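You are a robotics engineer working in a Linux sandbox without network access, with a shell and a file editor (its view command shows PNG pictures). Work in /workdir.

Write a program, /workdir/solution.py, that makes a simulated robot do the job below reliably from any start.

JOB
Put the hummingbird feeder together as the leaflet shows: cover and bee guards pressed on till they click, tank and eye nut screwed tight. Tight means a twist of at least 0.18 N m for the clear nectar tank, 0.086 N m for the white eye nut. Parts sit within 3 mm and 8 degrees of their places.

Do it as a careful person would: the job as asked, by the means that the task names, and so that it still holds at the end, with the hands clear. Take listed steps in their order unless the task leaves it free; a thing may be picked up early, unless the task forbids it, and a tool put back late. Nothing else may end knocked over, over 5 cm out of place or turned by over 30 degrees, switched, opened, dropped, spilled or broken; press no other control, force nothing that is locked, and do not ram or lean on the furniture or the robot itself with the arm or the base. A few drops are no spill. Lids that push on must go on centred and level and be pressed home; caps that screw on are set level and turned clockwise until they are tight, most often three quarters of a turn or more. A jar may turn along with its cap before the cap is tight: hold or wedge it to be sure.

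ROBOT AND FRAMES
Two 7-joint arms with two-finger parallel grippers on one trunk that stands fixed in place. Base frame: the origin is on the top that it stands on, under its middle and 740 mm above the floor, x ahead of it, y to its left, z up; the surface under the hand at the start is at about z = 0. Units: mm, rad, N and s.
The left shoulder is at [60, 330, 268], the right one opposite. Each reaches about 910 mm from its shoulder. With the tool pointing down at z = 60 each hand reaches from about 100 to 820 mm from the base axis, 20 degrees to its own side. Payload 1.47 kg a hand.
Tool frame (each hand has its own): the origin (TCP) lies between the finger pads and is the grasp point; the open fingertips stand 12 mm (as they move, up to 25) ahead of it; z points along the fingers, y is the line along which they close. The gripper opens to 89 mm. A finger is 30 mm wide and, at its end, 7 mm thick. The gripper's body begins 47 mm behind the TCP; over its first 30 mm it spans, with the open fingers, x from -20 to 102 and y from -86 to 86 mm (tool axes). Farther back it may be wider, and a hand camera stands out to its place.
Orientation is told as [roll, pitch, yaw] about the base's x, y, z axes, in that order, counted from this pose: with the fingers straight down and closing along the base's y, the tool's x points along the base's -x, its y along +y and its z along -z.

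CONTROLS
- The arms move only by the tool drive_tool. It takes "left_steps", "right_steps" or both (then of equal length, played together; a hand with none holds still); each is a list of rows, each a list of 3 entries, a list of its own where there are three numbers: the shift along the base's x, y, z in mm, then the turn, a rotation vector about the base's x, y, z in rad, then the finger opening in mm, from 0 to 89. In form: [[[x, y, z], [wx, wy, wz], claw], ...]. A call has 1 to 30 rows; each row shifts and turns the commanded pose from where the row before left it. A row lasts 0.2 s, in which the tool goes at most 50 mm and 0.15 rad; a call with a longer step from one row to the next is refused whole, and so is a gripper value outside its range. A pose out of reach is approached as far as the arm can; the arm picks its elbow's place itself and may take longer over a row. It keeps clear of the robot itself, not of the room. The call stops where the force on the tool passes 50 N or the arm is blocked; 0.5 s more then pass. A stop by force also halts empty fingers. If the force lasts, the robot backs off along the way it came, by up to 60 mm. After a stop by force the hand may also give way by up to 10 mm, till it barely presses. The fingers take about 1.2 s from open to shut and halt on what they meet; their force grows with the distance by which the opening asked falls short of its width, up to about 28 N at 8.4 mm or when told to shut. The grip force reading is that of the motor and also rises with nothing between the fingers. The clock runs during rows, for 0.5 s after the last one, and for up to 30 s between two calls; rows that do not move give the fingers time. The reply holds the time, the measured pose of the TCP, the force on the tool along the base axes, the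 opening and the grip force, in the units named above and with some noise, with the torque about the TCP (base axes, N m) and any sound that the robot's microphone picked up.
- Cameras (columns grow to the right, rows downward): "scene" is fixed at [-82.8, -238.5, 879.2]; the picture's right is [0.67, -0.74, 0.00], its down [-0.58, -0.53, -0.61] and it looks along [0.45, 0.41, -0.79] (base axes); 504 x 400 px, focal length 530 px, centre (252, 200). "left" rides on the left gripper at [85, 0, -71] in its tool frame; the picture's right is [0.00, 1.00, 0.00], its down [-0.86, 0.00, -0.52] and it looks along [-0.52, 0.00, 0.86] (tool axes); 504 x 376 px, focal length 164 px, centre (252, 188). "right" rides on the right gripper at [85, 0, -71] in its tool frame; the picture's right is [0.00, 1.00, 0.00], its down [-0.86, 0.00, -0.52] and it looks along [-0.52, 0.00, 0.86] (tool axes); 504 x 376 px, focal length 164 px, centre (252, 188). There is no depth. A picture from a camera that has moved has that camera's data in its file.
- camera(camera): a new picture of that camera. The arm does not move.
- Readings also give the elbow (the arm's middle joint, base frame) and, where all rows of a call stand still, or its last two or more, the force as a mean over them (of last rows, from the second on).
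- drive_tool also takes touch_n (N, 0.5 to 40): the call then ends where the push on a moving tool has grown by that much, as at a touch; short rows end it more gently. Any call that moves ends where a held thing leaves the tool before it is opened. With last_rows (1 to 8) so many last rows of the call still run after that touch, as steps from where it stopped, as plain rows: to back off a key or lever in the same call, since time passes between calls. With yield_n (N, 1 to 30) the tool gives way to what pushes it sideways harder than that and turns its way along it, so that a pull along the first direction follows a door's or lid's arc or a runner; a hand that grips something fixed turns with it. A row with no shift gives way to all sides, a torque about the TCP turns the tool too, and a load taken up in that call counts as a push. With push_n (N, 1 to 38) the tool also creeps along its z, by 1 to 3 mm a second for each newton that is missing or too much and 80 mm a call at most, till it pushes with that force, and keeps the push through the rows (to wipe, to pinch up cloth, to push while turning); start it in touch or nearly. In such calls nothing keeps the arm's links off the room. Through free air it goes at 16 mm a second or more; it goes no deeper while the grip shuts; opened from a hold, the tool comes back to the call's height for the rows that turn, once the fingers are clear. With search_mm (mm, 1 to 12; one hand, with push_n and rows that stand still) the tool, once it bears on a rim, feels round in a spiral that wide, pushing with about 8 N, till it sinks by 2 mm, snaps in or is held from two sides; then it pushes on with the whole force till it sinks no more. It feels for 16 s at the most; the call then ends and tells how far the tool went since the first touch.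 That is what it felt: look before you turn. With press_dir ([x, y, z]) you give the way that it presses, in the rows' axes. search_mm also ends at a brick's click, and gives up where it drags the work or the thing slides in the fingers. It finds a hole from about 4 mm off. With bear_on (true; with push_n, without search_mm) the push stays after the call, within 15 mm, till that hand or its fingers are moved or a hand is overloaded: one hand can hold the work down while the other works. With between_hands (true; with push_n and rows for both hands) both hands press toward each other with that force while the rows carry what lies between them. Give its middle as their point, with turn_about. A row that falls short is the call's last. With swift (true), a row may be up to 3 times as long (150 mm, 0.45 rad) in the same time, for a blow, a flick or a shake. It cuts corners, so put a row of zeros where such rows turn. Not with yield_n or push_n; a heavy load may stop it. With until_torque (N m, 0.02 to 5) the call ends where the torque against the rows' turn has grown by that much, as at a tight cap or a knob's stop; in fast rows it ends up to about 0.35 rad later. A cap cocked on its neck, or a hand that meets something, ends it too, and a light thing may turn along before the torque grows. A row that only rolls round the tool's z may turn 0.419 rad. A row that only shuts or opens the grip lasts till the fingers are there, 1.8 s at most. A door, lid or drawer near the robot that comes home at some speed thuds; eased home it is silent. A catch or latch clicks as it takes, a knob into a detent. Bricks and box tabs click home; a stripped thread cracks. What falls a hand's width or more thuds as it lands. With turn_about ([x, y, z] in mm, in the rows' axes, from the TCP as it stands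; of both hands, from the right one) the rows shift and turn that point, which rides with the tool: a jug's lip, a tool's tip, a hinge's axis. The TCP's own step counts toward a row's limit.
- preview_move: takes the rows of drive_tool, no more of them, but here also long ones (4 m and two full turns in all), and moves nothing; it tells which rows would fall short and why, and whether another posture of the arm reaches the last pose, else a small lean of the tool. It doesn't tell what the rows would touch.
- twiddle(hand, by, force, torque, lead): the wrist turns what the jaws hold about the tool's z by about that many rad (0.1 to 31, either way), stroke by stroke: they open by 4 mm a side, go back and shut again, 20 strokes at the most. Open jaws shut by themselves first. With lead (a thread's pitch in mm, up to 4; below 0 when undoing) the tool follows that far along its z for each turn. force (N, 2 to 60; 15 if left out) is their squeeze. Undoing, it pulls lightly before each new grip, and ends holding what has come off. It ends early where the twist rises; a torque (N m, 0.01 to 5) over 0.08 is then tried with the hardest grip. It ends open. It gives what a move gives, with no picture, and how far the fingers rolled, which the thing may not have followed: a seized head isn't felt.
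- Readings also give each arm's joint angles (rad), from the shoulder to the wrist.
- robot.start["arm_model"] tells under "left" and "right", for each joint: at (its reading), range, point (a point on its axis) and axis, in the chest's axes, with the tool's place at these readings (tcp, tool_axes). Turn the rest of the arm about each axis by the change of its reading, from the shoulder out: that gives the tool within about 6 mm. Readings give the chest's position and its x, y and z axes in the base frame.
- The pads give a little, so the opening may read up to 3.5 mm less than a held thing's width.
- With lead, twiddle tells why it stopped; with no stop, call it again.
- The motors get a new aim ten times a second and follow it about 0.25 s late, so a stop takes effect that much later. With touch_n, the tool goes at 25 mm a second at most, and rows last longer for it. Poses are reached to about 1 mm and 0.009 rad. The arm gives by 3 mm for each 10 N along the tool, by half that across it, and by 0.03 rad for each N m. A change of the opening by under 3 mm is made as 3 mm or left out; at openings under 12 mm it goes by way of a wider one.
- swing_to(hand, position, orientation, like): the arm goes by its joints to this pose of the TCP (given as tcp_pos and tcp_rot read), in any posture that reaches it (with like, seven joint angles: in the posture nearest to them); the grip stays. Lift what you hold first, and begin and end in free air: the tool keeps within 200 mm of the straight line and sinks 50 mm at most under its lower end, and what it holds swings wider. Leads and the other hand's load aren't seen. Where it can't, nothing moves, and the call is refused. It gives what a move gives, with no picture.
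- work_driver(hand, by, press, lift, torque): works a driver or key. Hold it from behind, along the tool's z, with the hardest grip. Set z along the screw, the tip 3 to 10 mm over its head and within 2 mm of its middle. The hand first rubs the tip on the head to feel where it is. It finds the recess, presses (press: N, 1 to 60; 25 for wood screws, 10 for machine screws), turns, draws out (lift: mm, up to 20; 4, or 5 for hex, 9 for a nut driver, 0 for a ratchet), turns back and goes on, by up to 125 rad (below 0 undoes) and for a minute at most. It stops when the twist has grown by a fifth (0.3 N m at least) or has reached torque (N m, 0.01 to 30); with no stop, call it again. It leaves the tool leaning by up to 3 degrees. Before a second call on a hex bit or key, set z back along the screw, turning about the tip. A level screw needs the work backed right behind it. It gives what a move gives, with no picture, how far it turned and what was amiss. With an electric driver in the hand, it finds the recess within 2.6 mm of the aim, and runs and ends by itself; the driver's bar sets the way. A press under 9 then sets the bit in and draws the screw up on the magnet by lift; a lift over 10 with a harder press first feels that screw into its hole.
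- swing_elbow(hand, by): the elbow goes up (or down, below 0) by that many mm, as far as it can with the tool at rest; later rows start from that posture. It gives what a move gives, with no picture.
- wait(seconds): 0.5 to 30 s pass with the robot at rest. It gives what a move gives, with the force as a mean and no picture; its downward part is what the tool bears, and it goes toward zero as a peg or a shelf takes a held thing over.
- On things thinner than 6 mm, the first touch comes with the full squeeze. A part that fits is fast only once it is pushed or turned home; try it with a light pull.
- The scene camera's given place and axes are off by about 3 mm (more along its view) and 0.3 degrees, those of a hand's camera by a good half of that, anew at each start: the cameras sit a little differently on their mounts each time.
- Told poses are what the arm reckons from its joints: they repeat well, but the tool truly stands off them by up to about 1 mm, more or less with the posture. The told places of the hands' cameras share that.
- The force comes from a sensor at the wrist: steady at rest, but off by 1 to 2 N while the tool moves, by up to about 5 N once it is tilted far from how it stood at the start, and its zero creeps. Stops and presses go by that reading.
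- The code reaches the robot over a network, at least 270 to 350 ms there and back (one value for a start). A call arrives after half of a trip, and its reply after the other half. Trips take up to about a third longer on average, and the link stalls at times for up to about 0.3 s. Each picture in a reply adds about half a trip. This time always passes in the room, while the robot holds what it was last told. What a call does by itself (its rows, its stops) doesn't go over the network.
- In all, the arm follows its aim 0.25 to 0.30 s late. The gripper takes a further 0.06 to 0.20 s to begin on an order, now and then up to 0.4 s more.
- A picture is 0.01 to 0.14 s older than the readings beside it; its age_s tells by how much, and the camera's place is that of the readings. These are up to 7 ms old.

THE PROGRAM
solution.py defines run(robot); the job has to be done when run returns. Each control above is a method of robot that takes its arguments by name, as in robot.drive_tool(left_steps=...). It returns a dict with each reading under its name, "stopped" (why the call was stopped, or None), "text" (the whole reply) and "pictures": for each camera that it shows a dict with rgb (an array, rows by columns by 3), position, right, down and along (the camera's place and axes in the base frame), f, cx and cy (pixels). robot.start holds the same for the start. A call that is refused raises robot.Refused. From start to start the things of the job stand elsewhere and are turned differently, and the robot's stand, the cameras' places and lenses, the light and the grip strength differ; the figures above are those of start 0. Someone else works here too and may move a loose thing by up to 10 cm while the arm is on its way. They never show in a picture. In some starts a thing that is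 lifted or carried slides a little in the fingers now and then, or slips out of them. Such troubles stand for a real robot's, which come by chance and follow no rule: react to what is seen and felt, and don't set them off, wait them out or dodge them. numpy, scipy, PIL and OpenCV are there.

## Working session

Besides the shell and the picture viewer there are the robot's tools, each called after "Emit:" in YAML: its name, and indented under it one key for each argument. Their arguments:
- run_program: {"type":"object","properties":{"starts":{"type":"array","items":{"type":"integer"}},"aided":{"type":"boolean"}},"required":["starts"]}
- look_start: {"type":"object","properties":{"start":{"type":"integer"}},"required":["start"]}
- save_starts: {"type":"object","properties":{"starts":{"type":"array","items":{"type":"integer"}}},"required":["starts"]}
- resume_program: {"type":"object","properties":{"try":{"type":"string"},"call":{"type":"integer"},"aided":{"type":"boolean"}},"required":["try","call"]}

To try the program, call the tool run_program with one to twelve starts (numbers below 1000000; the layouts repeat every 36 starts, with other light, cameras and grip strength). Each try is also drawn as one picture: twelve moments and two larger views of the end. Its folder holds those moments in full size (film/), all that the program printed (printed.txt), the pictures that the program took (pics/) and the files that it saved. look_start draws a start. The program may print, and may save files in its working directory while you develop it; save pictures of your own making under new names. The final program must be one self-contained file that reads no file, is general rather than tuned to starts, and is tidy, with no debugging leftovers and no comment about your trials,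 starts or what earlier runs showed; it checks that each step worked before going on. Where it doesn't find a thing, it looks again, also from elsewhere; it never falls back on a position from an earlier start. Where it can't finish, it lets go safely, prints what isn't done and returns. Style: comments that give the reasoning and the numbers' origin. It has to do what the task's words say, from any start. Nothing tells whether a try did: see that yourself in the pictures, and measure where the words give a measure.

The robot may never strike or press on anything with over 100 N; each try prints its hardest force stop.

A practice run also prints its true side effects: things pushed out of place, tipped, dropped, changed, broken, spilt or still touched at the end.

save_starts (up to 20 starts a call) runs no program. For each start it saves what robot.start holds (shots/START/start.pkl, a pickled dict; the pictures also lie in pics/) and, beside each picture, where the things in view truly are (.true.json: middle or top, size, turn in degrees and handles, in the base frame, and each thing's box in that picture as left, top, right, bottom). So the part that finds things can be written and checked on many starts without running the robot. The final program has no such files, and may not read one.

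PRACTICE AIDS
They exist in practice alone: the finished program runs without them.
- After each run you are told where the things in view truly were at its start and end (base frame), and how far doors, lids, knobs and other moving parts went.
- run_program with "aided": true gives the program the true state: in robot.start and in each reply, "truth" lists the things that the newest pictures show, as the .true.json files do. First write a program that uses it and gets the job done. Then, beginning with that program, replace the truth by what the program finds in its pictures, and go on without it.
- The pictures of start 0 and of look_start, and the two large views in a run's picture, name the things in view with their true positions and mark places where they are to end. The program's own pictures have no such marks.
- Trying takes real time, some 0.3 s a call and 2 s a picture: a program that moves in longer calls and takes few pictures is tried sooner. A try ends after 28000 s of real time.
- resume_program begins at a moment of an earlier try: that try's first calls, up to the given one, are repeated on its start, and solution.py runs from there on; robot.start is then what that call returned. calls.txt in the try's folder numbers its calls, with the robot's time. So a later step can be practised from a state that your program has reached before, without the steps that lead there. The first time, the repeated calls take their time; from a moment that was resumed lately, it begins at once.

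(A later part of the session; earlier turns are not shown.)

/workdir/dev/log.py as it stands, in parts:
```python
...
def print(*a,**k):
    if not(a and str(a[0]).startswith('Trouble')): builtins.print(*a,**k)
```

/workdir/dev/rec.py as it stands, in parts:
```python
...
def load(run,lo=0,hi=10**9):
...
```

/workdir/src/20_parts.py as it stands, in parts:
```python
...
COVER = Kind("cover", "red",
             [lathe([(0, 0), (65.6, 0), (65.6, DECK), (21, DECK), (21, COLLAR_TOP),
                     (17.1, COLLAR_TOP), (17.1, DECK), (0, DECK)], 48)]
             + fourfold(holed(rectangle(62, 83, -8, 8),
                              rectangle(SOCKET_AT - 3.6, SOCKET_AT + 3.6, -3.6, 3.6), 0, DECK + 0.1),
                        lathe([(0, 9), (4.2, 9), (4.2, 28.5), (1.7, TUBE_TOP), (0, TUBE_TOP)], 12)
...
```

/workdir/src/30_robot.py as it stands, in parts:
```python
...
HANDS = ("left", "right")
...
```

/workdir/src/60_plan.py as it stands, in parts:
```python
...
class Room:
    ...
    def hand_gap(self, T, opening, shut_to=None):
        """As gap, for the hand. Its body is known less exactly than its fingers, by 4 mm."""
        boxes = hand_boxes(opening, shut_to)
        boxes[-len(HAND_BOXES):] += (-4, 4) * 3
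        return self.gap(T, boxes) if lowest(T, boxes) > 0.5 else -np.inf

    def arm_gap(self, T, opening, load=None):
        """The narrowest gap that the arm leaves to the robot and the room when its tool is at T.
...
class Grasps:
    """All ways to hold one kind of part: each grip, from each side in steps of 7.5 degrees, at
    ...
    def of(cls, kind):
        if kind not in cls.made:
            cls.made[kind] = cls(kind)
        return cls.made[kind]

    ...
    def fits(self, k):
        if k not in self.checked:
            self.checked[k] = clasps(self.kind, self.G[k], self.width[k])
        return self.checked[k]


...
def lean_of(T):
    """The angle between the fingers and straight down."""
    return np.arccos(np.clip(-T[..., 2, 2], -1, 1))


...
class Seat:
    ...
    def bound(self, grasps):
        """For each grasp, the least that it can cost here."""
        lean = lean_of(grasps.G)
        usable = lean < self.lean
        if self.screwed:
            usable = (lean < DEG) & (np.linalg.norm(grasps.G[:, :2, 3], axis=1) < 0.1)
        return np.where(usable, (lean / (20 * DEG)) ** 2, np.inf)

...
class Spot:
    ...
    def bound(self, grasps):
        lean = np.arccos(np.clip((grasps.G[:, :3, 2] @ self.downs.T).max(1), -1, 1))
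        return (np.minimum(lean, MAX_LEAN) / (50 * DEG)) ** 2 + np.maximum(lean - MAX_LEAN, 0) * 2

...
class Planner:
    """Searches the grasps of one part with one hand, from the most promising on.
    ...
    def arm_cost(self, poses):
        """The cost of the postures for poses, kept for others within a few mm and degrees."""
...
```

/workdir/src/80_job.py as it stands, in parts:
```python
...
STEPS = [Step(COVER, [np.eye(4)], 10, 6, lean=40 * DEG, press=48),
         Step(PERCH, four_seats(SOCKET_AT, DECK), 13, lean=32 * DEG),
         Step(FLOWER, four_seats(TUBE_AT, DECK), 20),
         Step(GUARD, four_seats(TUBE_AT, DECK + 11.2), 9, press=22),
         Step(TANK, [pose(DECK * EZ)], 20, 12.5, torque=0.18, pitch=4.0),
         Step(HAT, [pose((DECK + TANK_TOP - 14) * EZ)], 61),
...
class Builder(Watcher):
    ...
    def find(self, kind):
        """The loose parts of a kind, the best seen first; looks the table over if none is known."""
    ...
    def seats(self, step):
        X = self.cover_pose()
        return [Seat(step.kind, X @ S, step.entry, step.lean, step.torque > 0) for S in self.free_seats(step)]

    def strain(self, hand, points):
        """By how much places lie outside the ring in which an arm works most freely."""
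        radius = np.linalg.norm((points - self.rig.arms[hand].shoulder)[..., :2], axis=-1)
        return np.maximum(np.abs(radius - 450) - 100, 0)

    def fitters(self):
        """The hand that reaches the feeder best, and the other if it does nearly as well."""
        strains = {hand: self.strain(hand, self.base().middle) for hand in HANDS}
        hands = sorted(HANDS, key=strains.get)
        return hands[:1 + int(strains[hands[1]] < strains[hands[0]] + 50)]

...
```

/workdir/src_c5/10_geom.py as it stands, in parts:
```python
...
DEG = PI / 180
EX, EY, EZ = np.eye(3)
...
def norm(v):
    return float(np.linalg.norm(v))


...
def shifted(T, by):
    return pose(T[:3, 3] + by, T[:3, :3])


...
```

```bash
cd /workdir && sed -n 283,335p src/80_job.py; cat src/75_look.py
```

```text
        """Sets the load down, once a look has shown that the place is still free."""
        load, kind = self.load, self.load.kind
        for attempt in range(3):
            rest, goal = self.free_rest() if attempt or plan is None else (plan.rest, plan.goal)
            near, T = apply(rest, kind.middle), rest @ load.G
            pictures = self.look(load.hand, near * (1, 1, 0), 20, T[2, 3] + 60, T)
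            self.scene.update(pictures, near, 150)
            rest, goal = self.rest_for([goal], rest)
            if rest is not None and (isinstance(goal, Seat) or self.room(load.hand).gap(rest, kind.box) > 5):
                drop = apply(rest, kind.hull)[:, 2].min()
                self.bring_over(rest @ load.G, goal.entry)
                self.lower(rest @ load.G, 0 if drop > 0.2 else 5, 3)
                return self.let_go()
        raise Trouble(f"the {kind.name} could not be set down")

    # ---- Fitting ---------------------------------------------------------------------

    def measure_base(self, hand, like, height):
        """Looks at the feeder from that TCP height, and follows it if it has been moved."""
        for _ in range(3):
            base = self.base()
            mark = self.landmark() or base
            near = mark.middle
            pictures = self.look(hand, near, mark.kind.radius, height - near[2], like, self.feeder_parts() + [base])
            if self.feeder is None:
                self.scene.update(pictures, near, 200, base)
                found = bool(self.scene.loose(BASIN))
            else:
                found = self.measure_feeder(pictures)
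                if found:
                    self.scene.update(pictures, self.feeder.middle, 170)
            if found and norm((self.base().middle - near)[:2]) < 25:
                return pictures
        raise Trouble("the feeder is not to be found")

    def fit_on(self, step, plan):
        """Takes the load to its seat and makes it fast; where it won't go in, puts it down."""
        rig, load, hand, rest = self.rig, self.load, plan.hand, plan.rest
        for _ in range(3):
            before, T = self.cover_pose(), rest @ load.G
            self.measure_base(hand, T, T[2, 3] + step.entry + 35)
            rest, seat = self.rest_for(self.seats(step), self.cover_pose() @ inv(before) @ rest)
            if rest is None or (load.slid and step.torque and self.tries < 6):
                break
            T = rest @ load.G
            self.bring_over(T, step.entry + 6)
            rig.sounds.clear()
            load.weight = rig.read(hand, "contact_force")[2]
            if (self.slide_in(step, T) or self.caught()) and self.make_fast(step, rest):
                return
            self.rise(hand, T[2, 3] + step.entry + 10)
            if load.slid:
                break


# ======================================================================================
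# Looking
# ======================================================================================

# Azimuth from the shoulder (degrees, toward the arm's own side), radius and outward lean. The
# upright views cover the table up to the arm's foot, the leaning ones all that it can reach.
SURVEY = ((55, 380, 0), (55, 540, 0.5), (5, 540, 0.5), (5, 380, 0), (-45, 380, 0), (-45, 540, 0.5))


class Watcher(Mover):
    """Takes the hand cameras to where they see what is needed."""

    def __init__(self, robot):
        super().__init__(robot)
        self.feeder = None          # the covered basin, once the cover is on
        self.calibrated = set()
        self.tries = 0              # since the last part was fitted; each looks from another side

    def picture(self, hand):
        picture = self.rig.picture(hand)
        picture.table = self.scene.table
        load = self.state(hand)[1]
        if load is not None:
            picture.own.append((load.kind.mesh, picture.tool @ inv(load.G)))
        return picture

    def follow_load(self, pictures):
        """Sees whether the part has slid or pivoted between the pads, and follows it if so."""
        load, kind = self.load, self.load.kind
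        views, X = [p.in_hand() for p in pictures[-2:]], inv(load.G)
        stays = fit(kind, X, views, (0.3, 0.3, 0.5, 0.01, 0.01, 0.01), (1.5,))[1]
        Y, found = fit(kind, X, views, (2, 0.3, 5, 0.01, 0.15, 0.02), (8, 5, 3, 2, 1.5))
        # Along the line of sight the fit is unsure, so only what moves in the picture counts.
        moved = np.linalg.norm(views[0].project(apply(Y, kind.cloud)) - views[0].project(apply(X, kind.cloud)), axis=1).mean()
        self.note("held", kind.name, apply(Y, kind.middle) - apply(X, kind.middle),
                  rotvec(Y @ inv(X)) / DEG, "moved", moved, "found", stays, found)
        if moved > 3 and found > max(0.5, stays + 0.2):
            self.note("SLIP")
            load.G, load.slid = inv(Y), True
            for picture in pictures:
                picture.own[1] = (kind.mesh, picture.tool @ Y)

    def note(self, *words):
        pass

    def find_leaflet(self):
        rig, shots = self.rig, self.rig.robot.start["pictures"]
        pictures = [rig.picture(hand, shots[hand]) for hand in HANDS]
        self.scene.leaflet = find_leaflet(pictures + [Picture(shots["scene"], rig.shapes())])

    def survey(self, turn=0.0):
        """Looks the whole table over with both hands, then closer wherever a patch is in doubt."""
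        scene, pictures = self.scene, []
        for hand in HANDS:
            arm = self.rig.arms[hand]
            for azimuth, radius, lean in SURVEY:
                for z, less in itertools.product((300, HIGH), (0, 70, 140)):
                    T = arm.pose_at(arm.side * azimuth * DEG + turn, radius - less, z, 0, 0, -lean)
                    if self.can_look_from(self.room(hand), hand, T):
                        if self.visit(hand, T, 89.0):
                            pictures.append(self.picture(hand))
                        break
        if scene.leaflet is None:
            scene.leaflet = find_leaflet(pictures)
        scene.chart_table(pictures)
        scene.update(pictures, TABLE_MIDDLE, 900)
        for colour, near in list(scene.hints):
            if any(kind.colour == colour for kind in scene.missing()):
                self.look_round(near)

    def viewpoints(self, hand, near, clear, like, others):
        """Pairs of tool poses from which the camera sees a place from two sides, the TCP at least
        `clear` away from it. The first is nearly over it. The second has it between the fingers,
        if possible with the tool turned like the pose given."""
        room, arm, load = self.room(hand), self.rig.arms[hand], self.state(hand)[1]
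        clouds = [apply(t.X, t.kind.cloud) for t in others if t.middle[2] > near[2] + 15]

        def serves(T):
            eye = apply(T, CAMERA)
            if not (all(segment_distances(eye, near, cloud).min() > 3 for cloud in clouds)
                    and self.can_look_from(room, hand, T)):
                return False
            balls = np.r_[room.fixed, with_cables(arm.balls(arm.posture(T)))[LINK_OF < 4]]
            return (segment_distances(eye, near, balls[:, :3]) > balls[:, 3] + 5).all()

        leans = [(0, 0)] + [size * level(a * PI / 4)[1::-1] for size in (-0.4, -0.8)
                            for a in (0, 4, 1, -1, 2, -2, 3, -3)]
        turns = [arm.pose_at(heading(near - arm.shoulder), 0, 0, roll, *lean)[:3, :3]
                 for lean in leans for roll in np.roll((0, 1.5, -1.5, 2.6, -2.6), 1 - self.tries)]
        ways = [] if like is None else [(more, like[:3, :3]) for more in (0, 25, 60)]
        for more, R in ways + list(itertools.product((0, 60, 130, 230), turns)):
            T = backed(pose(near, R), clear + more)
            flat = rot(align(R[:, 2], -EZ)) @ R
            offsets = [(-85, 0), (-60, 60), (-60, -60), (0, 75), (0, -75)]
            if load is not None and load.kind.radius > 35:     # a wide load hides what is under it
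                T, offsets = shifted(T, flat @ (-95, 0, 0)), [(0, 70), (0, -70)]
            if serves(T):
                yield from itertools.islice(((U, T) for U in (shifted(T, flat @ (x, y, 0)) for x, y in offsets)
                                             if serves(U)), 1)

    def look(self, hand, near, size, clear, like=None, past=()):
        """Two or more close pictures that show a place of that size; past: things that may hide it."""
        pictures, others = [], [t for t in self.scene.things if t not in past]
        for pair in itertools.islice(self.viewpoints(hand, near, clear, like, others), 6):
            pictures += [self.picture(hand) for T in pair if self.visit(hand, T, 89.0)]
            if len(self.scene.views(near + 0.5 * size * PROBES, pictures, others)) > 1:
                if self.state(hand)[1] is not None:
                    self.follow_load(pictures)
                return pictures
        raise Trouble(f"the {hand} hand can't get a view")

    def look_round(self, near):
        """Brings what is known round a place up to date, with whichever hand gets there."""
        clear = 240 if TANK in self.scene.missing() else 130      # it may stand there, 175 mm tall
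        near = near * (1, 1, 0) + 10 * EZ
        past = [t for t in self.scene.things if norm((t.middle - near)[:2]) < t.kind.radius + 15]
        for hand in sorted(HANDS, key=lambda h: abs(norm(near - self.rig.arms[h].shoulder) - 520)):
            try:
                self.scene.update(self.look(hand, near, 20, clear, past=past), near, 220)
                return
            except Trouble:
                continue

    def inspect(self, hand, thing, like=None):
        """Measures a loose thing from close by; forgets it if it is no longer there."""
        top = apply(thing.X, thing.kind.hull)[:, 2].max()
        clear = max(top - thing.middle[2] + 55, 1.3 * thing.kind.radius)
        pictures = self.look(hand, thing.middle, thing.kind.radius, clear, like, [thing])
        self.scene.update(pictures, thing.middle, 180, thing)

    def calibrate(self, hand, thing):
        """A camera sits up to 3 mm off its told place. That error turns with the hand while the
        basin stays, so pictures from all round it tell the two apart."""
        arm, pictures = self.rig.arms[hand], []
        near = thing.middle
        top = max(apply(t.X, t.kind.hull)[:, 2].max() for t in self.feeder_parts() + [thing])
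        for roll, back in ((-2.4, 0), (-1.2, 75), (0, 0), (1.2, 75), (2.4, 0)):
            for z in top + np.array([80, 130, 200]):
                T = pose((near[0], near[1], z), arm.pose_at(heading(near - arm.shoulder), 0, 0, roll)[:3, :3])
                T = T @ pose((-back, 0, 0))
                if self.room(hand).allows(T, 89):
                    if self.visit(hand, T, 89.0):
                        pictures.append(self.picture(hand))
                    break
        others = [t for t in self.scene.things if t is not thing]
        mount, X = self.rig.mounts[hand], upright(thing.X, COVER_SEAT * (thing.kind is BOWL))
        for reaches in ((8, 6, 4), (3, 2, 1.5)):
            X, found = fit(thing.kind, X, pictures, (5, 5, 0.3, 0.002, 0.002, 0.1), reaches, None, others, mount)
        self.note("mount", hand, mount * (1, 1, 1, 1000, 1000, 1000), found, len(pictures), X)
        if len(pictures) < 3 or found < 0.6:
            mount[:] = 0
            raise Trouble(f"the {hand} camera could not be calibrated")
        self.calibrated.add(hand)

    def feeder_parts(self):
        return [t for t in self.scene.things if t.seat is not None or t is self.feeder]

    def set_feeder(self, X):
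        self.feeder.X = X
        for thing in self.scene.things:
            if thing.seat is not None:
                thing.X = X @ thing.seat

    def landmark(self):
        """The part by which the feeder is found: the cover, till the hat hides it."""
        return next((t for t in self.feeder_parts() if t.kind is HAT), self.feeder)

    def measure_feeder(self, pictures):
        """Finds the feeder again, since pushing drags it. Gives whether it was found."""
        scene, parts, mark = self.scene, self.feeder_parts(), self.landmark()
        others = [t for t in scene.things if t is not mark and (t not in parts or mark is self.feeder)]
        spread = (4, 4, 1.0, 0.003, 0.003, 0.1) if mark is self.feeder else (4, 4, 2, 0.03, 0.03, 0.001)
        X, found = fit(mark.kind, mark.X, pictures, spread, others=others)
        self.note("feeder", mark.kind.name, X, found)
        if found < 0.65:
            near = mark.middle
            guesses = [turned(mark.X, a * EZ, near) for a in np.arange(-45, 45, 6 if mark.kind.fold else 90) * DEG * bool(mark.kind.fold)]
            loose = [t for t in others if t not in parts]
            for _, Y in match(mark.kind, guesses, near, 120, scene.masks(mark.kind, near, pictures, loose))[:3]:
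                shift = Y @ inv(mark.X)
                moved = [Thing(t.kind, shift @ t.X) for t in others if t in parts]
                Y, better = fit(mark.kind, Y, pictures, spread, others=loose + moved)
                if better > found:
                    X, found = Y, better
            self.note("feeder again", X, found)
        if found < 0.5:
            return False
        if mark is self.feeder:
            self.set_feeder(upright(X, COVER_SEAT))
        else:       # what matters then is the stem, which the hat's hub is round
            hub = (0, 0, 30)
            self.set_feeder(shifted(self.feeder.X, (apply(X, hub) - apply(mark.X, hub)) * (1, 1, 0)))
        return True
```

```bash
cd /workdir && cat dev/lies.py dev/t1.py dev/drop.py dev/all.sh dev/r1.py dev/log.py; tail -30 /tmp/sim/4_0/notes.txt | cut -c1-220
```

```text
# from every way of lying, how many regrasps to the seat?
exec(open('/workdir/dev/rec.py').read())
START=pickle.load(open('/workdir/shots/12/start.pkl','rb'))
for step in STEPS[1:]:
  k=step.kind
  if sys.argv[1:] and k.name.split()[-1] not in sys.argv[1:]: continue
  for li,d in enumerate(k.lies):
    for xy,yaw in (((172,61),0),((450,-450),2),((600,100),4)):
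        b=Builder(types.SimpleNamespace(start=START)); b.scene.table=Table(np.eye(4),np.array([-50,-700]),np.array([800,700])); b.calibrated=set(HANDS)
        b.feeder=Thing(BOWL,pose((346,-153,16))); t=Thing(k,k.lying(d,yaw,xy)); b.scene.things=[b.feeder,t]; out=[]
        for n in range(6):
            b.tries=n+1; p=b.plan_for(t,step)
            if not p: out.append('NONE'); break
            out.append(f"{p.hand[0]}{p.cost:.1f}/w{p.width:.0f}/{lean_of(p.pick)/DEG:.0f}>{lean_of(p.rest@p.G)/DEG:.0f}")
            if isinstance(p.goal,Seat): out.append('seat'); break
            dd=k.settle(-p.rest[2,:3]); R=rot(align(p.rest[:3,:3]@dd,-EZ))@p.rest[:3,:3]; m=apply(p.rest,k.middle)
            t.X=pose(np.r_[m[:2]-(R@k.middle)[:2],(k.hull@dd).max()],R); out.append(f'[{k.lie_of(t.X)[0]}]'); t.moved=True
        print(k.name,li,xy,' '.join(out),flush=True)
exec(open('/workdir/dev/rec.py').read())
k=FLOWER; gs=Grasps.of(k); X=k.lying(k.lies[1],0,(400,0)); spot=Spot(k,k.lies[0],np.array([400,-300,0.]))
print([(a,[k.falls_to(rot(level(b*DEG)*a*DEG)@(-EZ)) for b in (0,18,36,54,90)]) for a in (60,70,76,80,84,88,92)])
n=0
for i,G in enumerate(gs.G):
    T=X@G; lean=lean_of(T)
    up=T[2]; tips=up[3]+up[2]*gs.tips[i]-15*abs(up[0])-(gs.width[i]/2+13)*abs(up[1])
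    if 40*DEG<lean<MAX_LEAN and tips>1.4:
        o=spot.options(G,gs.width[i])
        print(i,gs.width[i],f'lean {lean/DEG:.0f} tips {tips:.1f} cost {gs.cost[i]:.1f}',gs.fits(i),o and (round(o[0][0],1),apply(o[0][1],k.hull)[:,2].min().round(1)))


# ---- dev: lose loads on purpose
DROPS={}
def plan_drops(robot,n):
    rng=np.random.default_rng(int(abs(robot.start['right_tcp_pos'][0]*1000+robot.start['left_tcp_pos'][1]*10)))
    kinds=[FLOWER,MOAT,GUARD,PERCH,NUT,HAT,COVER,TANK]; p=np.array([4,3,2,2,2,1.5,1,1.]); DROPS['rng']=rng
    for k in rng.choice(len(kinds),n,p=p/p.sum()): DROPS[kinds[k]]=DROPS.get(kinds[k],0)+1
    note(None,'DROPS',{k.name:v for k,v in DROPS.items() if k!='rng'})
_play=Rig.play; B=[None]
def play(self,hand,rows,**o):
    b=B[0]; load=b and b.load
    if load and load.hand==hand and not o and len(rows)>=7 and self.asked[hand]==0 and rows[0][2]==0 and DROPS.get(load.kind) and sum(norm(r[0]) for r in rows)>120 and DROPS['rng'].random()<.6:
        DROPS[load.kind]-=1; k=int(DROPS['rng'].integers(2,min(len(rows),ROWS)-3))
        _play(self,hand,rows[:k]+[[r[0],r[1],min(89,load.width+14)] for r in rows[k:k+3]]); self.stand(hand,1)
        note(None,'INJECTED DROP',load.kind.name,self.tool(hand)); return 'stopped: the held thing left the tool'
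    return _play(self,hand,rows,**o)
Rig.play=play
_prep=Builder.prepare
def prep(self): B[0]=self; plan_drops(self.rig.robot,NDROP); _prep(self)
Builder.prepare=prep
#!/bin/sh
# dev/all.sh SEED layouts...   -> /tmp/sim/all_SEED.txt
cd /workdir; s=$1; shift; : > /tmp/sim/all_$s.txt
echo "$@" | tr ' ' '\n' | xargs -P ${PAR:-2} -I{} sh -c "timeout 1500 python3 dev/sim.py {} $s 2>&1 | grep -v ^Trouble | tail -4 | cut -c1-420 >> /tmp/sim/all_$s.txt"
def run(robot):
    if RESUME:
        import types
        start=pickle.load(open(RESUME.rsplit('/',1)[0]+'/record.pkl','rb'))
        robot.start.update({k:v for k,v in start.items() if k not in robot.start})
    b=Builder(robot)
    try:
        if RESUME: load_state(b,RESUME); b.tries-=1
        else: b.prepare()
        b.build()
        note(b,'END',b.next_step() and b.next_step().kind.name,b.doubts); print('END',b.next_step() and b.next_step().kind.name,b.doubts)
    except Exception: traceback.print_exc(file=LOG); LOG.flush(); print(traceback.format_exc()[-600:])


import time, pickle, traceback
np.set_printoptions(precision=2,suppress=True,linewidth=170)
def swivel(arm,q):
    e,w=(T[:3,3] for T in arm.frames(q)[3:5]); d=unit(w-arm.shoulder); up=unit(EZ-d*d[2]); v=e-arm.shoulder; v=v-d*(v@d)
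    return math.atan2(v@np.cross(d,up),v@up)
LOG=open('log.txt','w'); NOTES=open('notes.txt','w'); NC=[0]; T0=time.time(); REC=open('record.pkl','wb')
def pack(r):
    r=dict(r); r['pictures']={k:dict(v,rgb=cv2.imencode('.png',np.asarray(v['rgb']))[1]) for k,v in (r.get('pictures') or {}).items()}; return r
_call=Rig.call
def call(self,control,**k):
    t=time.time()
    if NC[0]==0: pickle.dump(pack(self.robot.start),REC)
    try: raw=getattr(self.robot,control)(**k)
    except self.robot.Refused as e:
        NC[0]+=1; pickle.dump((control,str(e)),REC); print(NC[0],control,'REFUSED',e,file=LOG); raise
    pickle.dump((control,pack(raw)),REC); REC.flush()
    class Once:
        def __getattr__(s,n): return lambda **k: raw
    robot,self.robot=self.robot,Once()
    try: r=_call(self,control,**k)
    finally: self.robot=robot
    NC[0]+=1
    hs=[h for h in HANDS if h+'_steps' in k or k.get('hand')==h or k.get('camera')==h] or [h for h in HANDS if self.asked[h]<89][:1]
    for h in hs:
        extra=[l.replace('the force on the tool changed by as much as was asked','touch').split('; the commanded')[0][:200] for l in r['text'].split('\n') if not any(w in l for w in('tcp_','contact_force','ft_torque','opening:','finger_force','joint angles','_elbow','chest','clock','mean force','joints allow'))]
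        opts={a:b for a,b in k.items() if not a.endswith('_steps') and a not in('hand','camera','press_dir')}
        if control in('camera','preview_move'): print(NC[0],control[:3],h[0],[e for e in extra if e not in('taken','every row is in reach')] or '',file=LOG)
        else: print(NC[0],control[:3],h[0],len(k.get(h+'_steps',[])),opts or '','p',r[h+'_tcp_pos'],'r',np.array(r[h+'_tcp_rot']),'F',r[h+'_contact_force'],'Tz',r[h+'_ft_torque'][2],'op',r[h+'_opening'],'sw',round(swivel(self.arms[h],r[h+'_joint angles'])/DEG),'q7',r[h+'_joint angles'][6],extra or '',file=LOG)
    LOG.flush(); return r
Rig.call=call
def show(X): return f"{X[:3,3].round(1)} yaw {heading(X[:3,0])/DEG:.1f} tilt {angle_between(X[:3,2],EZ)/DEG:.1f}"
def fmt(w):
    if isinstance(w,np.ndarray) and w.shape==(4,4): return show(w)
    if isinstance(w,Plan): return f"{w.hand} {type(w.goal).__name__} cost {w.cost:.2f} w {w.width} lean {lean_of(w.pick)/DEG:.0f}>{lean_of(w.rest@w.G)/DEG:.0f} to {w.rest[:3,3].round()}"
    if isinstance(w,(float,np.floating)): return f"{w:.2f}"
    return str(w)
def note(self,*words):
    for f in (NOTES,LOG): print(f'#{NC[0]} {time.time()-T0:.0f}s',*map(fmt,words),file=f); f.flush()
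Watcher.note=note
def spy(cls,name,after):
    f=getattr(cls,name)
    def g(self,*a,**k):
        r=f(self,*a,**k); after(self,r,*a); return r
    setattr(cls,name,g)
spy(Watcher,'survey',lambda s,r,*a:note(s,'survey',[k.name for k in s.scene.missing()],' '.join(f"{t.kind.name.split()[-1][:3]}{t.kind.lie_of(t.X)[0]}:{t.rating:.2f}" for t in s.scene.things if t.kind is not BOWL)))
spy(Watcher,'inspect',lambda s,r,h,t,*a:note(s,'inspect',t.kind.name,t in s.scene.things,t.X,getattr(t,'marks',''),len(s.scene.things)))
_T=Trouble.__init__
def _ti(self,*a): _T(self,*a); note(None,'TROUBLE',*a)
Trouble.__init__=_ti

PICS=[]
spy(Rig,'picture',lambda s,r,*a:(PICS.append(r),setattr(r,'call',NC[0]),len(PICS)>24 and PICS.pop(0)))
class Pk(pickle.Pickler):
    def persistent_id(s,o): return o.name if isinstance(o,Kind) else None
class Up(pickle.Unpickler):
    def persistent_load(s,n): return next(k for k in KINDS+[BOWL] if k.name==n)
def save_state(b):
    def T(t): return None if t is None else dict(t.__dict__)
    d={k:v for k,v in b.__dict__.items() if k not in('rig','scene','feeder','load')}
    Pk(open(f'state_{NC[0]}.pkl','wb')).dump((d,{k:(v.__dict__ if k=='table' else v) for k,v in b.scene.__dict__.items() if k not in('things','log')},[T(t) for t in b.scene.things],
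        None if b.feeder is None else b.scene.things.index(b.feeder),b.rig.mounts,b.rig.asked,b.rig.reply|{'pictures':{}}))
def load_state(b,path):
    d,sc,things,fi,mounts,asked,reply=Up(open(path,'rb')).load()
    b.__dict__.update(d); b.scene.__dict__.update(sc); b.scene.things=[]; b.scene.table=Table(**sc['table'])
    for t in things: x=Thing(t['kind'],t['X']); x.__dict__.update(t); b.scene.things.append(x)
    b.feeder=None if fi is None else b.scene.things[fi]; b.rig.mounts,b.rig.asked=mounts,asked; b.rig.reply.update(reply)
_adv=Builder.advance
def adv(self,step):
    try: save_state(self)
    except Exception: traceback.print_exc(file=LOG)
    note(self,'=====',step.kind.name,'try',self.tries); return _adv(self,step)
Builder.advance=adv
import builtins
def print(*a,**k):
    if not(a and str(a[0]).startswith('Trouble')): builtins.print(*a,**k)
#95 9s inspect cover True [360.1 480.    0. ] yaw 75.0 tilt 0.0  20
#95 9s plan cover [360.1 480.    0. ] yaw 75.0 tilt 0.0 left Spot cost 0.34 w 42.0 lean 0>0 to [360. 480.   0.]
#112 9s ===== cover try 4
#112 10s plan cover [360.1 480.    0. ] yaw 75.0 tilt 0.0 left Spot cost 0.35 w 42.0 lean 0>0 to [360. 480.   0.]
#117 10s inspect cover True [360. 480.   0.] yaw 75.0 tilt 0.0  20
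#117 10s plan cover [360. 480.   0.] yaw 75.0 tilt 0.0 left Spot cost 0.34 w 42.0 lean 0>0 to [360. 480.   0.]
#134 10s ===== cover try 5
#134 11s plan cover [360. 480.   0.] yaw 75.0 tilt 0.0 left Spot cost 0.35 w 42.0 lean 0>0 to [360. 480.   0.]
#139 11s inspect cover True [360. 480.   0.] yaw 75.0 tilt 0.0  20
#139 11s plan cover [360. 480.   0.] yaw 75.0 tilt 0.0 left Spot cost 0.34 w 42.0 lean 0>0 to [360. 480.   0.]
#156 11s ===== cover try 6
#156 12s plan cover [360. 480.   0.] yaw 75.0 tilt 0.0 left Spot cost 0.35 w 42.0 lean 0>0 to [360. 480.   0.]
#161 12s inspect cover True [360.1 480.    0. ] yaw 75.0 tilt 0.0  20
#161 12s plan cover [360.1 480.    0. ] yaw 75.0 tilt 0.0 left Spot cost 0.34 w 42.0 lean 0>0 to [360. 480.   0.]
#178 13s ===== cover try 7
#178 13s plan cover [360. 480.   0.] yaw 75.0 tilt 0.0 left Spot cost 0.35 w 42.0 lean 0>0 to [360. 480.   0.]
#183 13s inspect cover True [360. 480.   0.] yaw 75.0 tilt 0.0  20
#183 13s plan cover [360. 480.   0.] yaw 75.0 tilt 0.0 left Spot cost 0.35 w 42.0 lean 0>0 to [360. 480.   0.]
#205 14s ===== cover try 8
#205 15s plan cover [540. 480.   0.] yaw -75.0 tilt 0.0 left Spot cost 0.34 w 42.0 lean 0>0 to [360. 480.   0.]
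#210 15s inspect cover True [540. 480.   0.] yaw 105.0 tilt 0.0  20
#210 15s plan cover [540. 480.   0.] yaw 105.0 tilt 0.0 left Spot cost 0.34 w 42.0 lean 0>0 to [360. 480.   0.]
#232 15s ===== cover try 9
#232 16s plan cover [539.9 480.    0. ] yaw -75.0 tilt 0.0 left Spot cost 0.34 w 42.0 lean 0>0 to [360. 480.   0.]
#237 16s inspect cover True [540. 480.   0.] yaw 105.0 tilt 0.0  20
#237 16s plan cover [540. 480.   0.] yaw 105.0 tilt 0.0 left Spot cost 0.35 w 42.0 lean 0>0 to [360. 480.   0.]
#254 16s ===== cover try 10
#254 17s plan cover [360.  480.   -0.1] yaw 75.0 tilt 0.0 left Spot cost 0.35 w 42.0 lean 0>0 to [360. 480.   0.]
#259 17s inspect cover True [360. 480.   0.] yaw 75.0 tilt 0.0  20
#259 17s plan cover [360. 480.   0.] yaw 75.0 tilt 0.0 left Spot cost 0.35 w 42.0 lean 0>0 to [360. 480.   0.]
```

```bash
cd /workdir && head -20 /tmp/sim/4_0/notes.txt | cut -c1-250; cat dev/sim.py; cat dev/rec.py; ls /tmp/sim/4_0
```

```text
#45 2s survey [] bas0:0.90 per0:0.90 flo0:0.90 per0:0.90 flo0:0.90 per0:0.90 flo0:0.90 per0:0.90 flo0:0.90 hat0:0.90 moa0:0.90 cov0:0.90 gua0:0.90 gua0:0.90 gua0:0.90 gua0:0.90 bar0:0.90 tan1:0.90 blo0:0.90 nut1:0.90
#45 2s ===== cover try 1
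#45 6s plan cover [209. 486.   0.] yaw 110.0 tilt 0.0 left Spot cost 1.08 w 42.0 lean 15>15 to [360. 480.   0.]
#53 6s inspect cover True [209. 486.   0.] yaw 110.0 tilt 0.0  20
#53 6s plan cover [209. 486.   0.] yaw 110.0 tilt 0.0 left Spot cost 0.88 w 42.0 lean 15>15 to [360. 480.   0.]
#68 7s ===== cover try 2
#68 7s plan cover [360. 480.   0.] yaw -105.0 tilt 0.0 left Spot cost 0.35 w 42.0 lean 0>0 to [360. 480.   0.]
#73 8s inspect cover True [360.  479.9   0. ] yaw 75.0 tilt 0.0  20
#73 8s plan cover [360.  479.9   0. ] yaw 75.0 tilt 0.0 left Spot cost 0.34 w 42.0 lean 0>0 to [360. 480.   0.]
#90 8s ===== cover try 3
#90 9s plan cover [360. 480.   0.] yaw 75.0 tilt 0.0 left Spot cost 0.35 w 42.0 lean 0>0 to [360. 480.   0.]
#95 9s inspect cover True [360.1 480.    0. ] yaw 75.0 tilt 0.0  20
#95 9s plan cover [360.1 480.    0. ] yaw 75.0 tilt 0.0 left Spot cost 0.34 w 42.0 lean 0>0 to [360. 480.   0.]
#112 9s ===== cover try 4
#112 10s plan cover [360.1 480.    0. ] yaw 75.0 tilt 0.0 left Spot cost 0.35 w 42.0 lean 0>0 to [360. 480.   0.]
#117 10s inspect cover True [360. 480.   0.] yaw 75.0 tilt 0.0  20
#117 10s plan cover [360. 480.   0.] yaw 75.0 tilt 0.0 left Spot cost 0.34 w 42.0 lean 0>0 to [360. 480.   0.]
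#134 10s ===== cover try 5
#134 11s plan cover [360. 480.   0.] yaw 75.0 tilt 0.0 left Spot cost 0.35 w 42.0 lean 0>0 to [360. 480.   0.]
#139 11s inspect cover True [360. 480.   0.] yaw 75.0 tilt 0.0  20
# kinematic dry run with perfect sight: python3 dev/sim.py LAYOUT [seed] ; env DIST=n moves n things, DROP=p
import os,sys,pickle,glob,json,types,time
os.environ['OMP_NUM_THREADS']=os.environ['OPENBLAS_NUM_THREADS']='1'
N=int(sys.argv[1]); SEED=int(sys.argv[2]) if len(sys.argv)>2 else 0
D=f'/tmp/sim/{N}_{SEED}'; os.makedirs(D,exist_ok=True); os.chdir(D)
for f in sorted(glob.glob('/workdir/src/*.py'))+['/workdir/dev/log.py']: exec(compile(open(f).read(),f,'exec'))
cv2.setNumThreads(1); rng=np.random.default_rng(SEED*100+N)
START=pickle.load(open(f'/workdir/shots/{N}/start.pkl','rb'))
pack=lambda r:None
ARMS={h:Arm(START,h) for h in HANDS}
lp=f'/workdir/v/leaflet{N}.pkl'
if not os.path.exists(lp):
    w=Watcher(types.SimpleNamespace(start=START)); w.find_leaflet(); pickle.dump(w.scene.leaflet,open(lp,'wb'))
LEAF=pickle.load(open(lp,'rb'))
TRUE=[]; seen={}
for f in glob.glob(f'/workdir/shots/{N}/pics/*.true.json'):
    for t in json.load(open(f))['things']: seen[t['name'],tuple(t['centre'])]=t
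for t in seen.values():
    k=next(k for k in KINDS if k.name.split()[-1]==t['name'].split()[-1])
    lie=0 if t['tilt']<30 else {TANK:1,NUT:1}.get(k,2 if k is PERCH else 1)
    TRUE.append(Thing(k,k.lying(k.lies[lie],t['yaw']*DEG,t['centre'])))
pts=np.array([apply(inv(LEAF),t.middle) for t in TRUE]); YL,YH=pts[:,1].min()-120,pts[:,1].max()+120
m=(YL+YH)/2; YL,YH=min(YL,m-700),max(YH,m+700)
OUT=apply(LEAF,[(-635,YL,0),(215,YL,0),(215,YH,0),(-635,YH,0)])
BODY=np.concatenate([MAST[:3]]+[placed(pose(a.shoulder*(1,1,0)),LINKS[0]) for a in ARMS.values()])
def room_for(k,X,but=None,gap=8):
    c=apply(X,k.cloud); l=apply(inv(LEAF),c)
    if l[:,0].max()>-25 and (np.abs(l[:,1]).min()<230 or l[:,0].max()>150) or l[:,0].min()<-600 or l[:,1].min()<YL+40 or l[:,1].max()>YH-40: return False
    if ball_gaps(BODY,np.c_[c,0*c[:,0]]).min()<14: return False
    if min(norm((c.mean(0)-a.shoulder)[:2]) for a in ARMS.values())>780: return False
    return all(box_distances(t.kind.box,apply(inv(t.X),c)).min()>gap for t in TRUE if t is not but and norm(t.middle-c.mean(0))<t.kind.radius+k.radius+gap)
for k in (BAR,TANK,BLOCK,COVER,HAT,MOAT,NUT,GUARD,FLOWER,PERCH):
    while sum(t.kind is k for t in TRUE)<k.count:
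        X=k.lying(k.lies[int(k in(TANK,NUT))],rng.uniform(-PI,PI),apply(LEAF,(rng.uniform(-560,-40),rng.uniform(YL+100,YH-100),0)))
        if room_for(k,X) and X[0,3]>40: TRUE.append(Thing(k,X))
EV=[]
def event(*w): EV.append(' '.join(map(fmt,w))); note(None,'EVENT',*w)
class Sim:
    class Refused(Exception): pass
    def __init__(s):
        s.start=START; s.q={h:np.array(START[h+'_joint angles']) for h in HANDS}; s.T={h:ARMS[h].frames(s.q[h])[-1] for h in HANDS}
        s.op={h:89. for h in HANDS}; s.held=None; s.quiet=False; s.dist=0
    def reply(s,text='',stopped=None):
        r=dict(stopped=stopped,text=text,pictures={})
        for h in HANDS: r.update({h+'_tcp_pos':s.T[h][:3,3].round(1).tolist(),h+'_tcp_rot':Rotation.from_matrix(s.T[h][:3,:3]@DOWN).as_euler('xyz').round(4).tolist(),h+'_joint angles':s.q[h].round(3).tolist(),h+'_opening':s.op[h],h+'_contact_force':[0,0,0],h+'_ft_torque':[0,0,0]})
        return r
    def solve(s,h,T,q0):
        a=ARMS[h]; q=q0.copy(); free=np.ones(7)
        for it in range(25):
            F=a.frames(q); e=np.r_[T[:3,3]-F[5][:3,3],300*rotvec(T[:3,:3]@F[5][:3,:3].T)]
            if norm(e)<.3: break
            ax=np.array([EZ,F[1][:3,1],F[2][:3,2],F[3][:3,1],F[3][:3,2],F[4][:3,1],F[4][:3,2]])*a.signs[:,None]
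            at=np.array([F[1][:3,3]]*3+[F[3][:3,3]]+[F[4][:3,3]]*2+[F[5][:3,3]])
            Jm=np.c_[np.cross(ax,F[5][:3,3]-at),300*ax].T*free*(1,1,.6,1,.6,1,1.5)
            q=q+np.clip(Jm.T@np.linalg.solve(Jm@Jm.T+30*np.eye(6),e)*(1,1,.6,1,.6,1,1.5),-.3,.3)
            c=np.clip(q,a.limits[:,0],a.limits[:,1]); free[c!=q]=0; q=c
        if norm(e)>2: return None,'joint'
        b=a.balls(q); fx=np.r_[MAST,ARMS[other(h)].balls(s.q[other(h)])]; g=min(ball_gaps(b,b)[CAN_MEET].min(),ball_gaps(b[(LINK_OF>=2)&(LINK_OF<6)],fx).min())
        bd=np.r_[fx,b[LINK_OF<=2]]; bd=bd[(bd[:,2]>100)|(bd[:,0]<20)]; fb=finger_boxes(s.op[h])
        g=min(g,(box_distances(fb,apply(inv(T),bd[:,:3]))-bd[:,3]).min()-8)
        for a2 in ARMS.values():
            if norm((T[:3,3]-a2.shoulder)[:2])<200 and box_distances(fb,apply(inv(T),FOOT.cloud+a2.shoulder*(1,1,0))).min()<0: return None,'foot'
        if g<7*math.sin(T[:3,3].sum()/40+5*T[0,0]+SEED): return None,'self'
        return q,''
    def walk(s,h,rows,real):
        T,q=s.T[h],s.q[h]
        for n,(d,w,op) in enumerate(rows):
            if real and (norm(d)>50 or norm(w)>(.419 if abs(unit(w)@T[:3,2])>.99 else .15)): event('LONG ROW',norm(d),norm(w))
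            m=max(1,math.ceil(max(norm(d)/(16 if real else 30),norm(w)/.14)))
            for _ in range(m*(norm(d)+norm(w)>0)):
                U=pose(T[:3,3]+np.array(d)/m,rot(np.array(w)/m)@T[:3,:3]); q2,why=s.solve(h,U,q)
                if q2 is None: return f'would fall short row {n+1} {why}'
                T,q=U,q2
                if real: s.T[h],s.q[h]=T,q; s.carry(h); s.hits(h)
            if real: s.grip(h,op)
        return 'every row is in reach'
    def carry(s,h):
        if s.held and s.held[0]==h: s.held[1].X=s.T[h]@s.held[2]
    def hits(s,h):
        if s.quiet or (SEATING[0] and TARGET[0] and TARGET[0].kind is TANK and norm(s.T[h][:2,3]-TARGET[0].X[:2,3])<10): return
        t=s.held[1] if s.held and s.held[0]==h else None
        r=Room(ARMS[h],MAST,[u for u in TRUE if u is not t],None); g=r.gap(s.T[h],hand_boxes(s.op[h]))
        r2=Room(ARMS[h],MAST,[],LEAF); g2=r2.gap(s.T[h],hand_boxes(s.op[h]))+10
        if min(g,g2,lowest(s.T[h],hand_boxes(s.op[h])))<-.5 and not(EV and EV[-1].startswith(f'HIT {NC[0]+1} ')): event('HIT',NC[0]+1,h,g,g2)
    def grip(s,h,op):
        if s.held and s.held[0]==h:
            if op>s.op[h]+2: s.release(); s.op[h]=op
        elif op==0 and s.op[h]>0:
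            s.op[h]=0.
            for t in TRUE:
                c=apply(inv(s.T[h])@t.X,t.kind.cloud); c=c[(abs(c[:,0])<15.5)&(abs(c[:,1])<45)&(c[:,2]<tip_z(WIDTH[0]))&(c[:,2]>-25)]
                if len(c) and t is TARGET[0]: s.op[h]=WIDTH[0]-1; s.held=(h,t,inv(s.T[h])@t.X)
        else: s.op[h]=op
    def release(s,fall=False):
        t=s.held[1]; s.held=None
        if fall or not SEATING[0]:
            k=t.kind; d=k.settle(-t.X[2,:3]); R=rot(align(t.X[:3,:3]@d,-EZ))@t.X[:3,:3]; m=t.middle
            for n in range(200):
                p=m+(rng.normal(size=3)*(15+n) if fall else 0); X=pose(np.r_[p[:2]-(R@k.middle)[:2],(k.hull@d).max()],R)
                if fall and k.radius<35: X=k.lying(k.lies[rng.integers(len(k.lies))],rng.uniform(0,7),p)
                if not fall or room_for(k,X,t,1): break
            t.X=X
    def drive_tool(s,left_steps=None,right_steps=None,**o):
        h='left' if left_steps else 'right'; rows=left_steps or right_steps; assert len(rows)<=30
        txt=s.walk(h,rows,True)
        if 'short' in txt: event('SHORT',NC[0]+1,txt)
        if s.held and len(rows)>8 and not s.quiet and rng.random()<float(os.environ.get('DROP',0)) and s.held[1].kind.radius<35: event('drop',s.held[1].kind.name); s.release(True); s.op[h]=0.
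        return s.reply()
    def preview_move(s,left_steps=None,right_steps=None):
        rows=left_steps or right_steps
        if len(rows)>30 or sum(norm(r[0]) for r in rows)>4000 or sum(norm(r[1]) for r in rows)>4*PI: event('PREVIEW REFUSED'); raise s.Refused('long')
        return dict(stopped=None,pictures={},text=s.walk('left' if left_steps else 'right',rows,False))
    def swing_elbow(s,hand,by):
        q=ARMS[hand].posture(s.T[hand])
        if q is not None and abs(q[4]-s.q[hand][4])<1.7: s.q[hand]=q
        return s.reply()
    def swing_to(s,hand,position,orientation,like): event('swing',NC[0]); s.q[hand]=np.array(like); s.T[hand]=pose(position,Rotation.from_euler('xyz',orientation).as_matrix()@DOWN); return s.reply()
    def wait(s,seconds): return s.reply()
    def camera(s,camera):
        if camera=='scene': return dict(stopped=None,text='taken',pictures=START['pictures'])
        T=s.T[camera]; R=T[:3,:3]
        return dict(stopped=None,text='taken',pictures={camera:dict(rgb=np.zeros((376,504,3),np.uint8),f=164,cx=252,cy=188,position=apply(T,CAMERA),right=R@(0,1,0),down=R@(-.856,0,-.517),along=R@(-.517,0,.856))})
S=Sim(); WIDTH=[0]; TARGET=[None]; SEATING=[False]
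def twin(t): return min((u for u in TRUE if u.kind is t.kind or (t.kind is BOWL and u.kind is COVER)),key=lambda u:norm(u.middle-t.middle))
def update(self,pictures,centre,half,target=None):
    def visible(t): return norm((t.middle-centre)[:2])<half+t.kind.radius and self.views(t.middle+.5*t.kind.radius*PROBES,pictures,[u for u in self.things if norm(u.middle-t.middle)>1])
    for t in list(self.things):
        if t.seat is None and t.kind is not BOWL and (v:=visible(t)):
            u=twin(t)
            if norm(u.middle-t.middle)>15 or (S.held and u is S.held[1]): self.things.remove(t)
            else: t.X,t.range=u.X.copy(),min(t.range,norm(v[0].eye-t.middle))
    for u in TRUE:
        if u.seat is None and not(S.held and u is S.held[1]) and not any(t.kind is u.kind and norm(t.middle-u.middle)<15 for t in self.things) and (v:=visible(u)):
            t=Thing(u.kind,u.X.copy()); t.rating,t.range=.9,norm(v[0].eye-u.middle); self.things.append(t)
Scene.update=update
Scene.chart_table=lambda self,p:setattr(self,'table',Table(LEAF,np.array([-635,YL]),np.array([215,YH])))
Watcher.find_leaflet=lambda self:setattr(self.scene,'leaflet',LEAF)
Watcher.follow_load=lambda self,p:None
Watcher.measure_feeder=lambda self,p:True
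fit=lambda kind,X,*a,**k:(X,1.0)
match=lambda kind,g,*a:[(1.0,g[0])]
Scene.masks=lambda *a:[]
save_state=lambda b:None
_take=Builder.take
def take(self,thing,plan):
    TARGET[0]=u=twin(thing); WIDTH[0]=plan.width; SEATING[0]=False
    if S.dist<int(os.environ.get('DIST',0)) and rng.random()<.2:
        for _ in range(50):
            X=turned(shifted(u.X,level(rng.uniform(0,7))*rng.uniform(60,100)),EZ*rng.normal(),u.middle)
            X=shifted(turned(u.X,EZ*rng.normal(),u.middle),level(rng.uniform(0,7))*rng.uniform(60,100))
            if room_for(u.kind,X,u): u.X=X; S.dist+=1; event('moved',u.kind.name,u.middle.round()); TARGET[0]=None; break
    return _take(self,thing,plan)
Builder.take=take
def lower(self,T,below,force): self.rig.drive(self.load.hand,[T]); return True
Builder.lower=lower
_slide=Builder.slide_in
def slide(self,step,T):
    SEATING[0]=True; r=_slide(self,step,T); TARGET[0].seat=1
    if step.kind is COVER: next(t for t in TRUE if t.kind is BASIN).seat=1
    return r
Builder.slide_in=slide
Builder.clicked=lambda self:True; Builder.caught=lambda self:True
_tw=[0]
def twist(self,hand): _tw[0]+=1; return 0. if _tw[0]%7 else .5
Rig.twist=twist
b=Builder(S); t0=time.time()
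try:
    b.prepare()
    if not os.environ.get('NB'): b.build()
except Exception: traceback.print_exc()
T_=[l.split('TROUBLE')[1].strip() for l in open('notes.txt') if 'TROUBLE' in l]
print(N,SEED,'DONE' if not b.next_step() else 'FAILED '+b.next_step().kind.name,f'{NC[0]} calls {time.time()-t0:.0f}s aside',len(b.aside),'|',EV[:8],T_[:8])
if os.environ.get('X'): exec(os.environ['X'])
# load(run) -> rig, {call: Picture}
import os,glob,pickle,types,time,sys
os.environ['OMP_NUM_THREADS']='1'
for f in sorted(glob.glob('/workdir/src/*.py')): exec(compile(open(f).read(),f,'exec'))
np.set_printoptions(precision=2,suppress=True,linewidth=170)
def unpack(r):
    r=dict(r); r['pictures']={k:dict(v,rgb=cv2.imdecode(v['rgb'],1)) for k,v in r['pictures'].items()}; return r
def load(run,lo=0,hi=10**9):
    f=open(f'/workdir/runs/{run}/record.pkl','rb'); w=Watcher(types.SimpleNamespace(start=unpack(pickle.load(f)))); rig=w.rig; n=0; P={}
    w.find_leaflet()
    while n<hi:
        try: c,r=pickle.load(f)
        except EOFError: break
        n+=1
        if isinstance(r,str): continue
        rig.reply.update({k:v for k,v in r.items() if k!='pictures'})
        if c=='camera' and n>=lo:
            (h,s),=unpack(r)['pictures'].items(); P[n]=rig.picture(h,s) if h!='scene' else Picture(s,rig.shapes())
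    return w,P
def show(X): return f"{X[:3,3].round(1)} yaw {heading(X[:3,0])/DEG:.0f} tilt {angle_between(X[:3,2],EZ)/DEG:.0f}"
def overlay(pics,items,path='v/a.png',size=300,zoom=1.3):
    tiles=[]; h=size//2
    for p in pics:
        kind,X=items[0]; c=p.project(apply(X,kind.middle)); d=(apply(X,kind.middle)-p.eye)@p.axes[:,2]; s=h/(max(kind.radius,22)/d*p.f*zoom)
        M=np.array([[s,0,h-s*c[0]],[0,s,h-s*c[1]]]); im=cv2.warpAffine(p.rgb,M,(size,size),flags=cv2.INTER_CUBIC); im=(np.clip(im/255,0,1)**.7*255).astype(np.uint8)
        for kind,X in items:
            _,uv,_,o=model_edges(kind,X,p,[],kind.creases)
            for (u,v),oo in zip(uv*s+M[:,2],o):
                if 0<=u<size-1 and 0<=v<size-1: im[int(v+.5),int(u+.5)]=(0,255,255) if oo else (255,0,255)
        tiles.append(im)
    im=np.concatenate(tiles,1)[...,::-1]
    if path: cv2.imwrite(path,im)
    return im
def brief(S): return ' '.join(f"{t.kind.name.split()[-1][:3]}{t.kind.lie_of(t.X)[0]}:{t.rating:.2f}" for t in S.things)
log.txt
notes.txt
record.pkl
```

View /workdir/shots/4/pics/000_scene.png

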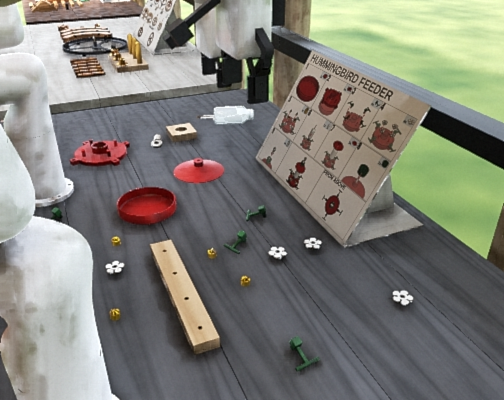

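```bash
cd /workdir && cat > /tmp/x.py <<'EOF'
base=b.base(); print('basin',base.X[:3,3],[ (h,norm((base.middle-b.rig.arms[h].shoulder)[:2]),b.strain(h,base.middle)) for h in HANDS],b.fitters())
th=b.find(COVER)[0]
for h in HANDS:
    room=b.room(h,th); pl=Planner(room,h,COVER); gs=Grasps.of(COVER); seat=b.seats(STEPS[0])[0]
    tot=gs.cost+seat.bound(gs); n=0
    for k in np.argsort(tot)[:2000]:
        if not gs.fits(k): continue
        for X in seat.poses:
            T=X@gs.G[k]; ac=pl.arm_cost([T,shifted(T,55*EZ)])
            if n<12: print(h,k,round(tot[k],2),'lean',round(lean_of(T)/DEG),ac,room.hand_gap(T,54,42),room.arm_gap(T,54))
            n+=1
EOF
NB=1 X="exec(open('/tmp/x.py').read())" python3 dev/sim.py 4 0 2>&1 | tail -30
python3 - <<'EOF'
import json,glob,numpy as np
for n in range(36):
    for f in glob.glob(f'/workdir/shots/{n}/pics/*.true.json'):
        b=[t for t in json.load(open(f))['things'] if 'basin' in t['name']]
        if b:
            c=np.array(b[0]['centre'][:2]); print(n,c.round(),[int(np.linalg.norm(c-(60,s*330))) for s in (1,-1)],end=' | '); break
EOF
```

```text
4 0 FAILED cover 45 calls 2s aside 1 | [] []
basin [259. 166.   0.] [('left', 257.806535991623, np.float64(92.19346400837702)), ('right', 534.5242838262823, np.float64(0.0))] ['right']
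left 3 0.04 lean 0 0.47437597412987575 22.83393096923828 50.30646080810638
left 3 0.04 lean 0 0.5773724584731613 22.83393096923828 50.306460808106834
left 3 0.04 lean 0 0.35988040856642917 22.83393096923828 50.306460808106664
left 3 0.04 lean 0 0.35596302460296775 22.83393096923828 50.30646080810649
left 1683 0.04 lean 0 0.35988040856642917 22.83393096923828 50.30646080810672
left 1683 0.04 lean 0 0.35596302460296775 22.83393096923828 50.30646080810655
left 1683 0.04 lean 0 0.47437597412987575 22.83393096923828 50.30646080810638
left 1683 0.04 lean 0 0.5773724584731613 22.83393096923828 50.30646080810686
left 8403 0.04 lean 0 0.35058382111574377 22.83393096923828 50.30646080810661
left 8403 0.04 lean 0 0.3768831852017523 22.83393096923828 50.30646080810649
left 8403 0.04 lean 0 inf 22.83393096923828 -inf
left 8403 0.04 lean 0 0.387150427887907 22.83393096923828 50.30646080810672
right 3 0.04 lean 0 0.0015973406907208248 22.83393096923828 64.4598980787577
right 3 0.04 lean 0 0.0587893571753261 22.83393096923828 64.45989807875776
right 3 0.04 lean 0 0.60662651729056 22.83393096923828 64.45989807875725
right 3 0.04 lean 0 0.017366754867176537 22.83393096923828 64.45989807875736
right 1683 0.04 lean 0 0.60662651729056 22.83393096923828 64.45989807875702
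right 1683 0.04 lean 0 0.017366754867176537 22.83393096923828 64.45989807875719
right 1683 0.04 lean 0 0.0015973406907208248 22.83393096923828 64.4598980787577
right 1683 0.04 lean 0 0.0587893571753261 22.83393096923828 64.45989807875776
right 8403 0.04 lean 0 0.06556242698439335 22.83393096923828 64.45989807875725
right 8403 0.04 lean 0 0.002086324610491074 22.83393096923828 64.45989807875773
right 8403 0.04 lean 0 0.015856026893889277 22.83393096923828 64.45989807875793
right 8403 0.04 lean 0 0.5138725843606642 22.83393096923828 64.45989807875785
0 [456. 264.] [401, 713] | 1 [425. -39.] [519, 466] | 2 [477. 253.] [424, 716] | 3 [ 427. -126.] [585, 419] | 4 [259. 166.] [257, 534] | 5 [372. 220.] [330, 632] | 6 [ 344. -151.] [558, 335] | 7 [456. -62.] [557, 478] | 8 [306. 157.] [300, 545] | 9 [381.  -9.] [466, 453] | 10 [556.  48.] [570, 623] | 11 [340.  78.] [376, 494] | 12 [ 452. -209.] [666, 410] | 13 [358. -29.] [466, 423] | 14 [ 444. -225.] [674, 398] | 15 [388.  42.] [436, 495] | 16 [ 395. -219.] [643, 352] | 17 [385. -65.] [511, 419] | 18 [374. 131.] [371, 557] | 19 [275. 128.] [295, 505] | 20 [252. 176.] [246, 541] | 21 [343. 140.] [340, 548] | 22 [230.  10.] [362, 380] | 23 [ 373. -108.] [538, 383] | 24 [344.  88.] [373, 505] | 25 [377. -97.] [531, 393] | 26 [459. -57.] [555, 483] | 27 [176.  35.] [316, 382] | 28 [370. 316.] [310, 716] | 29 [186.  30.] [325, 381] | 30 [303. 208.] [271, 590] | 31 [ 360. -149.] [565, 350] | 32 [441. 187.] [406, 642] | 33 [351. -62.] [488, 395] | 34 [345. -72.] [492, 384] | 35 [361. 113.] [371, 535] | 
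```

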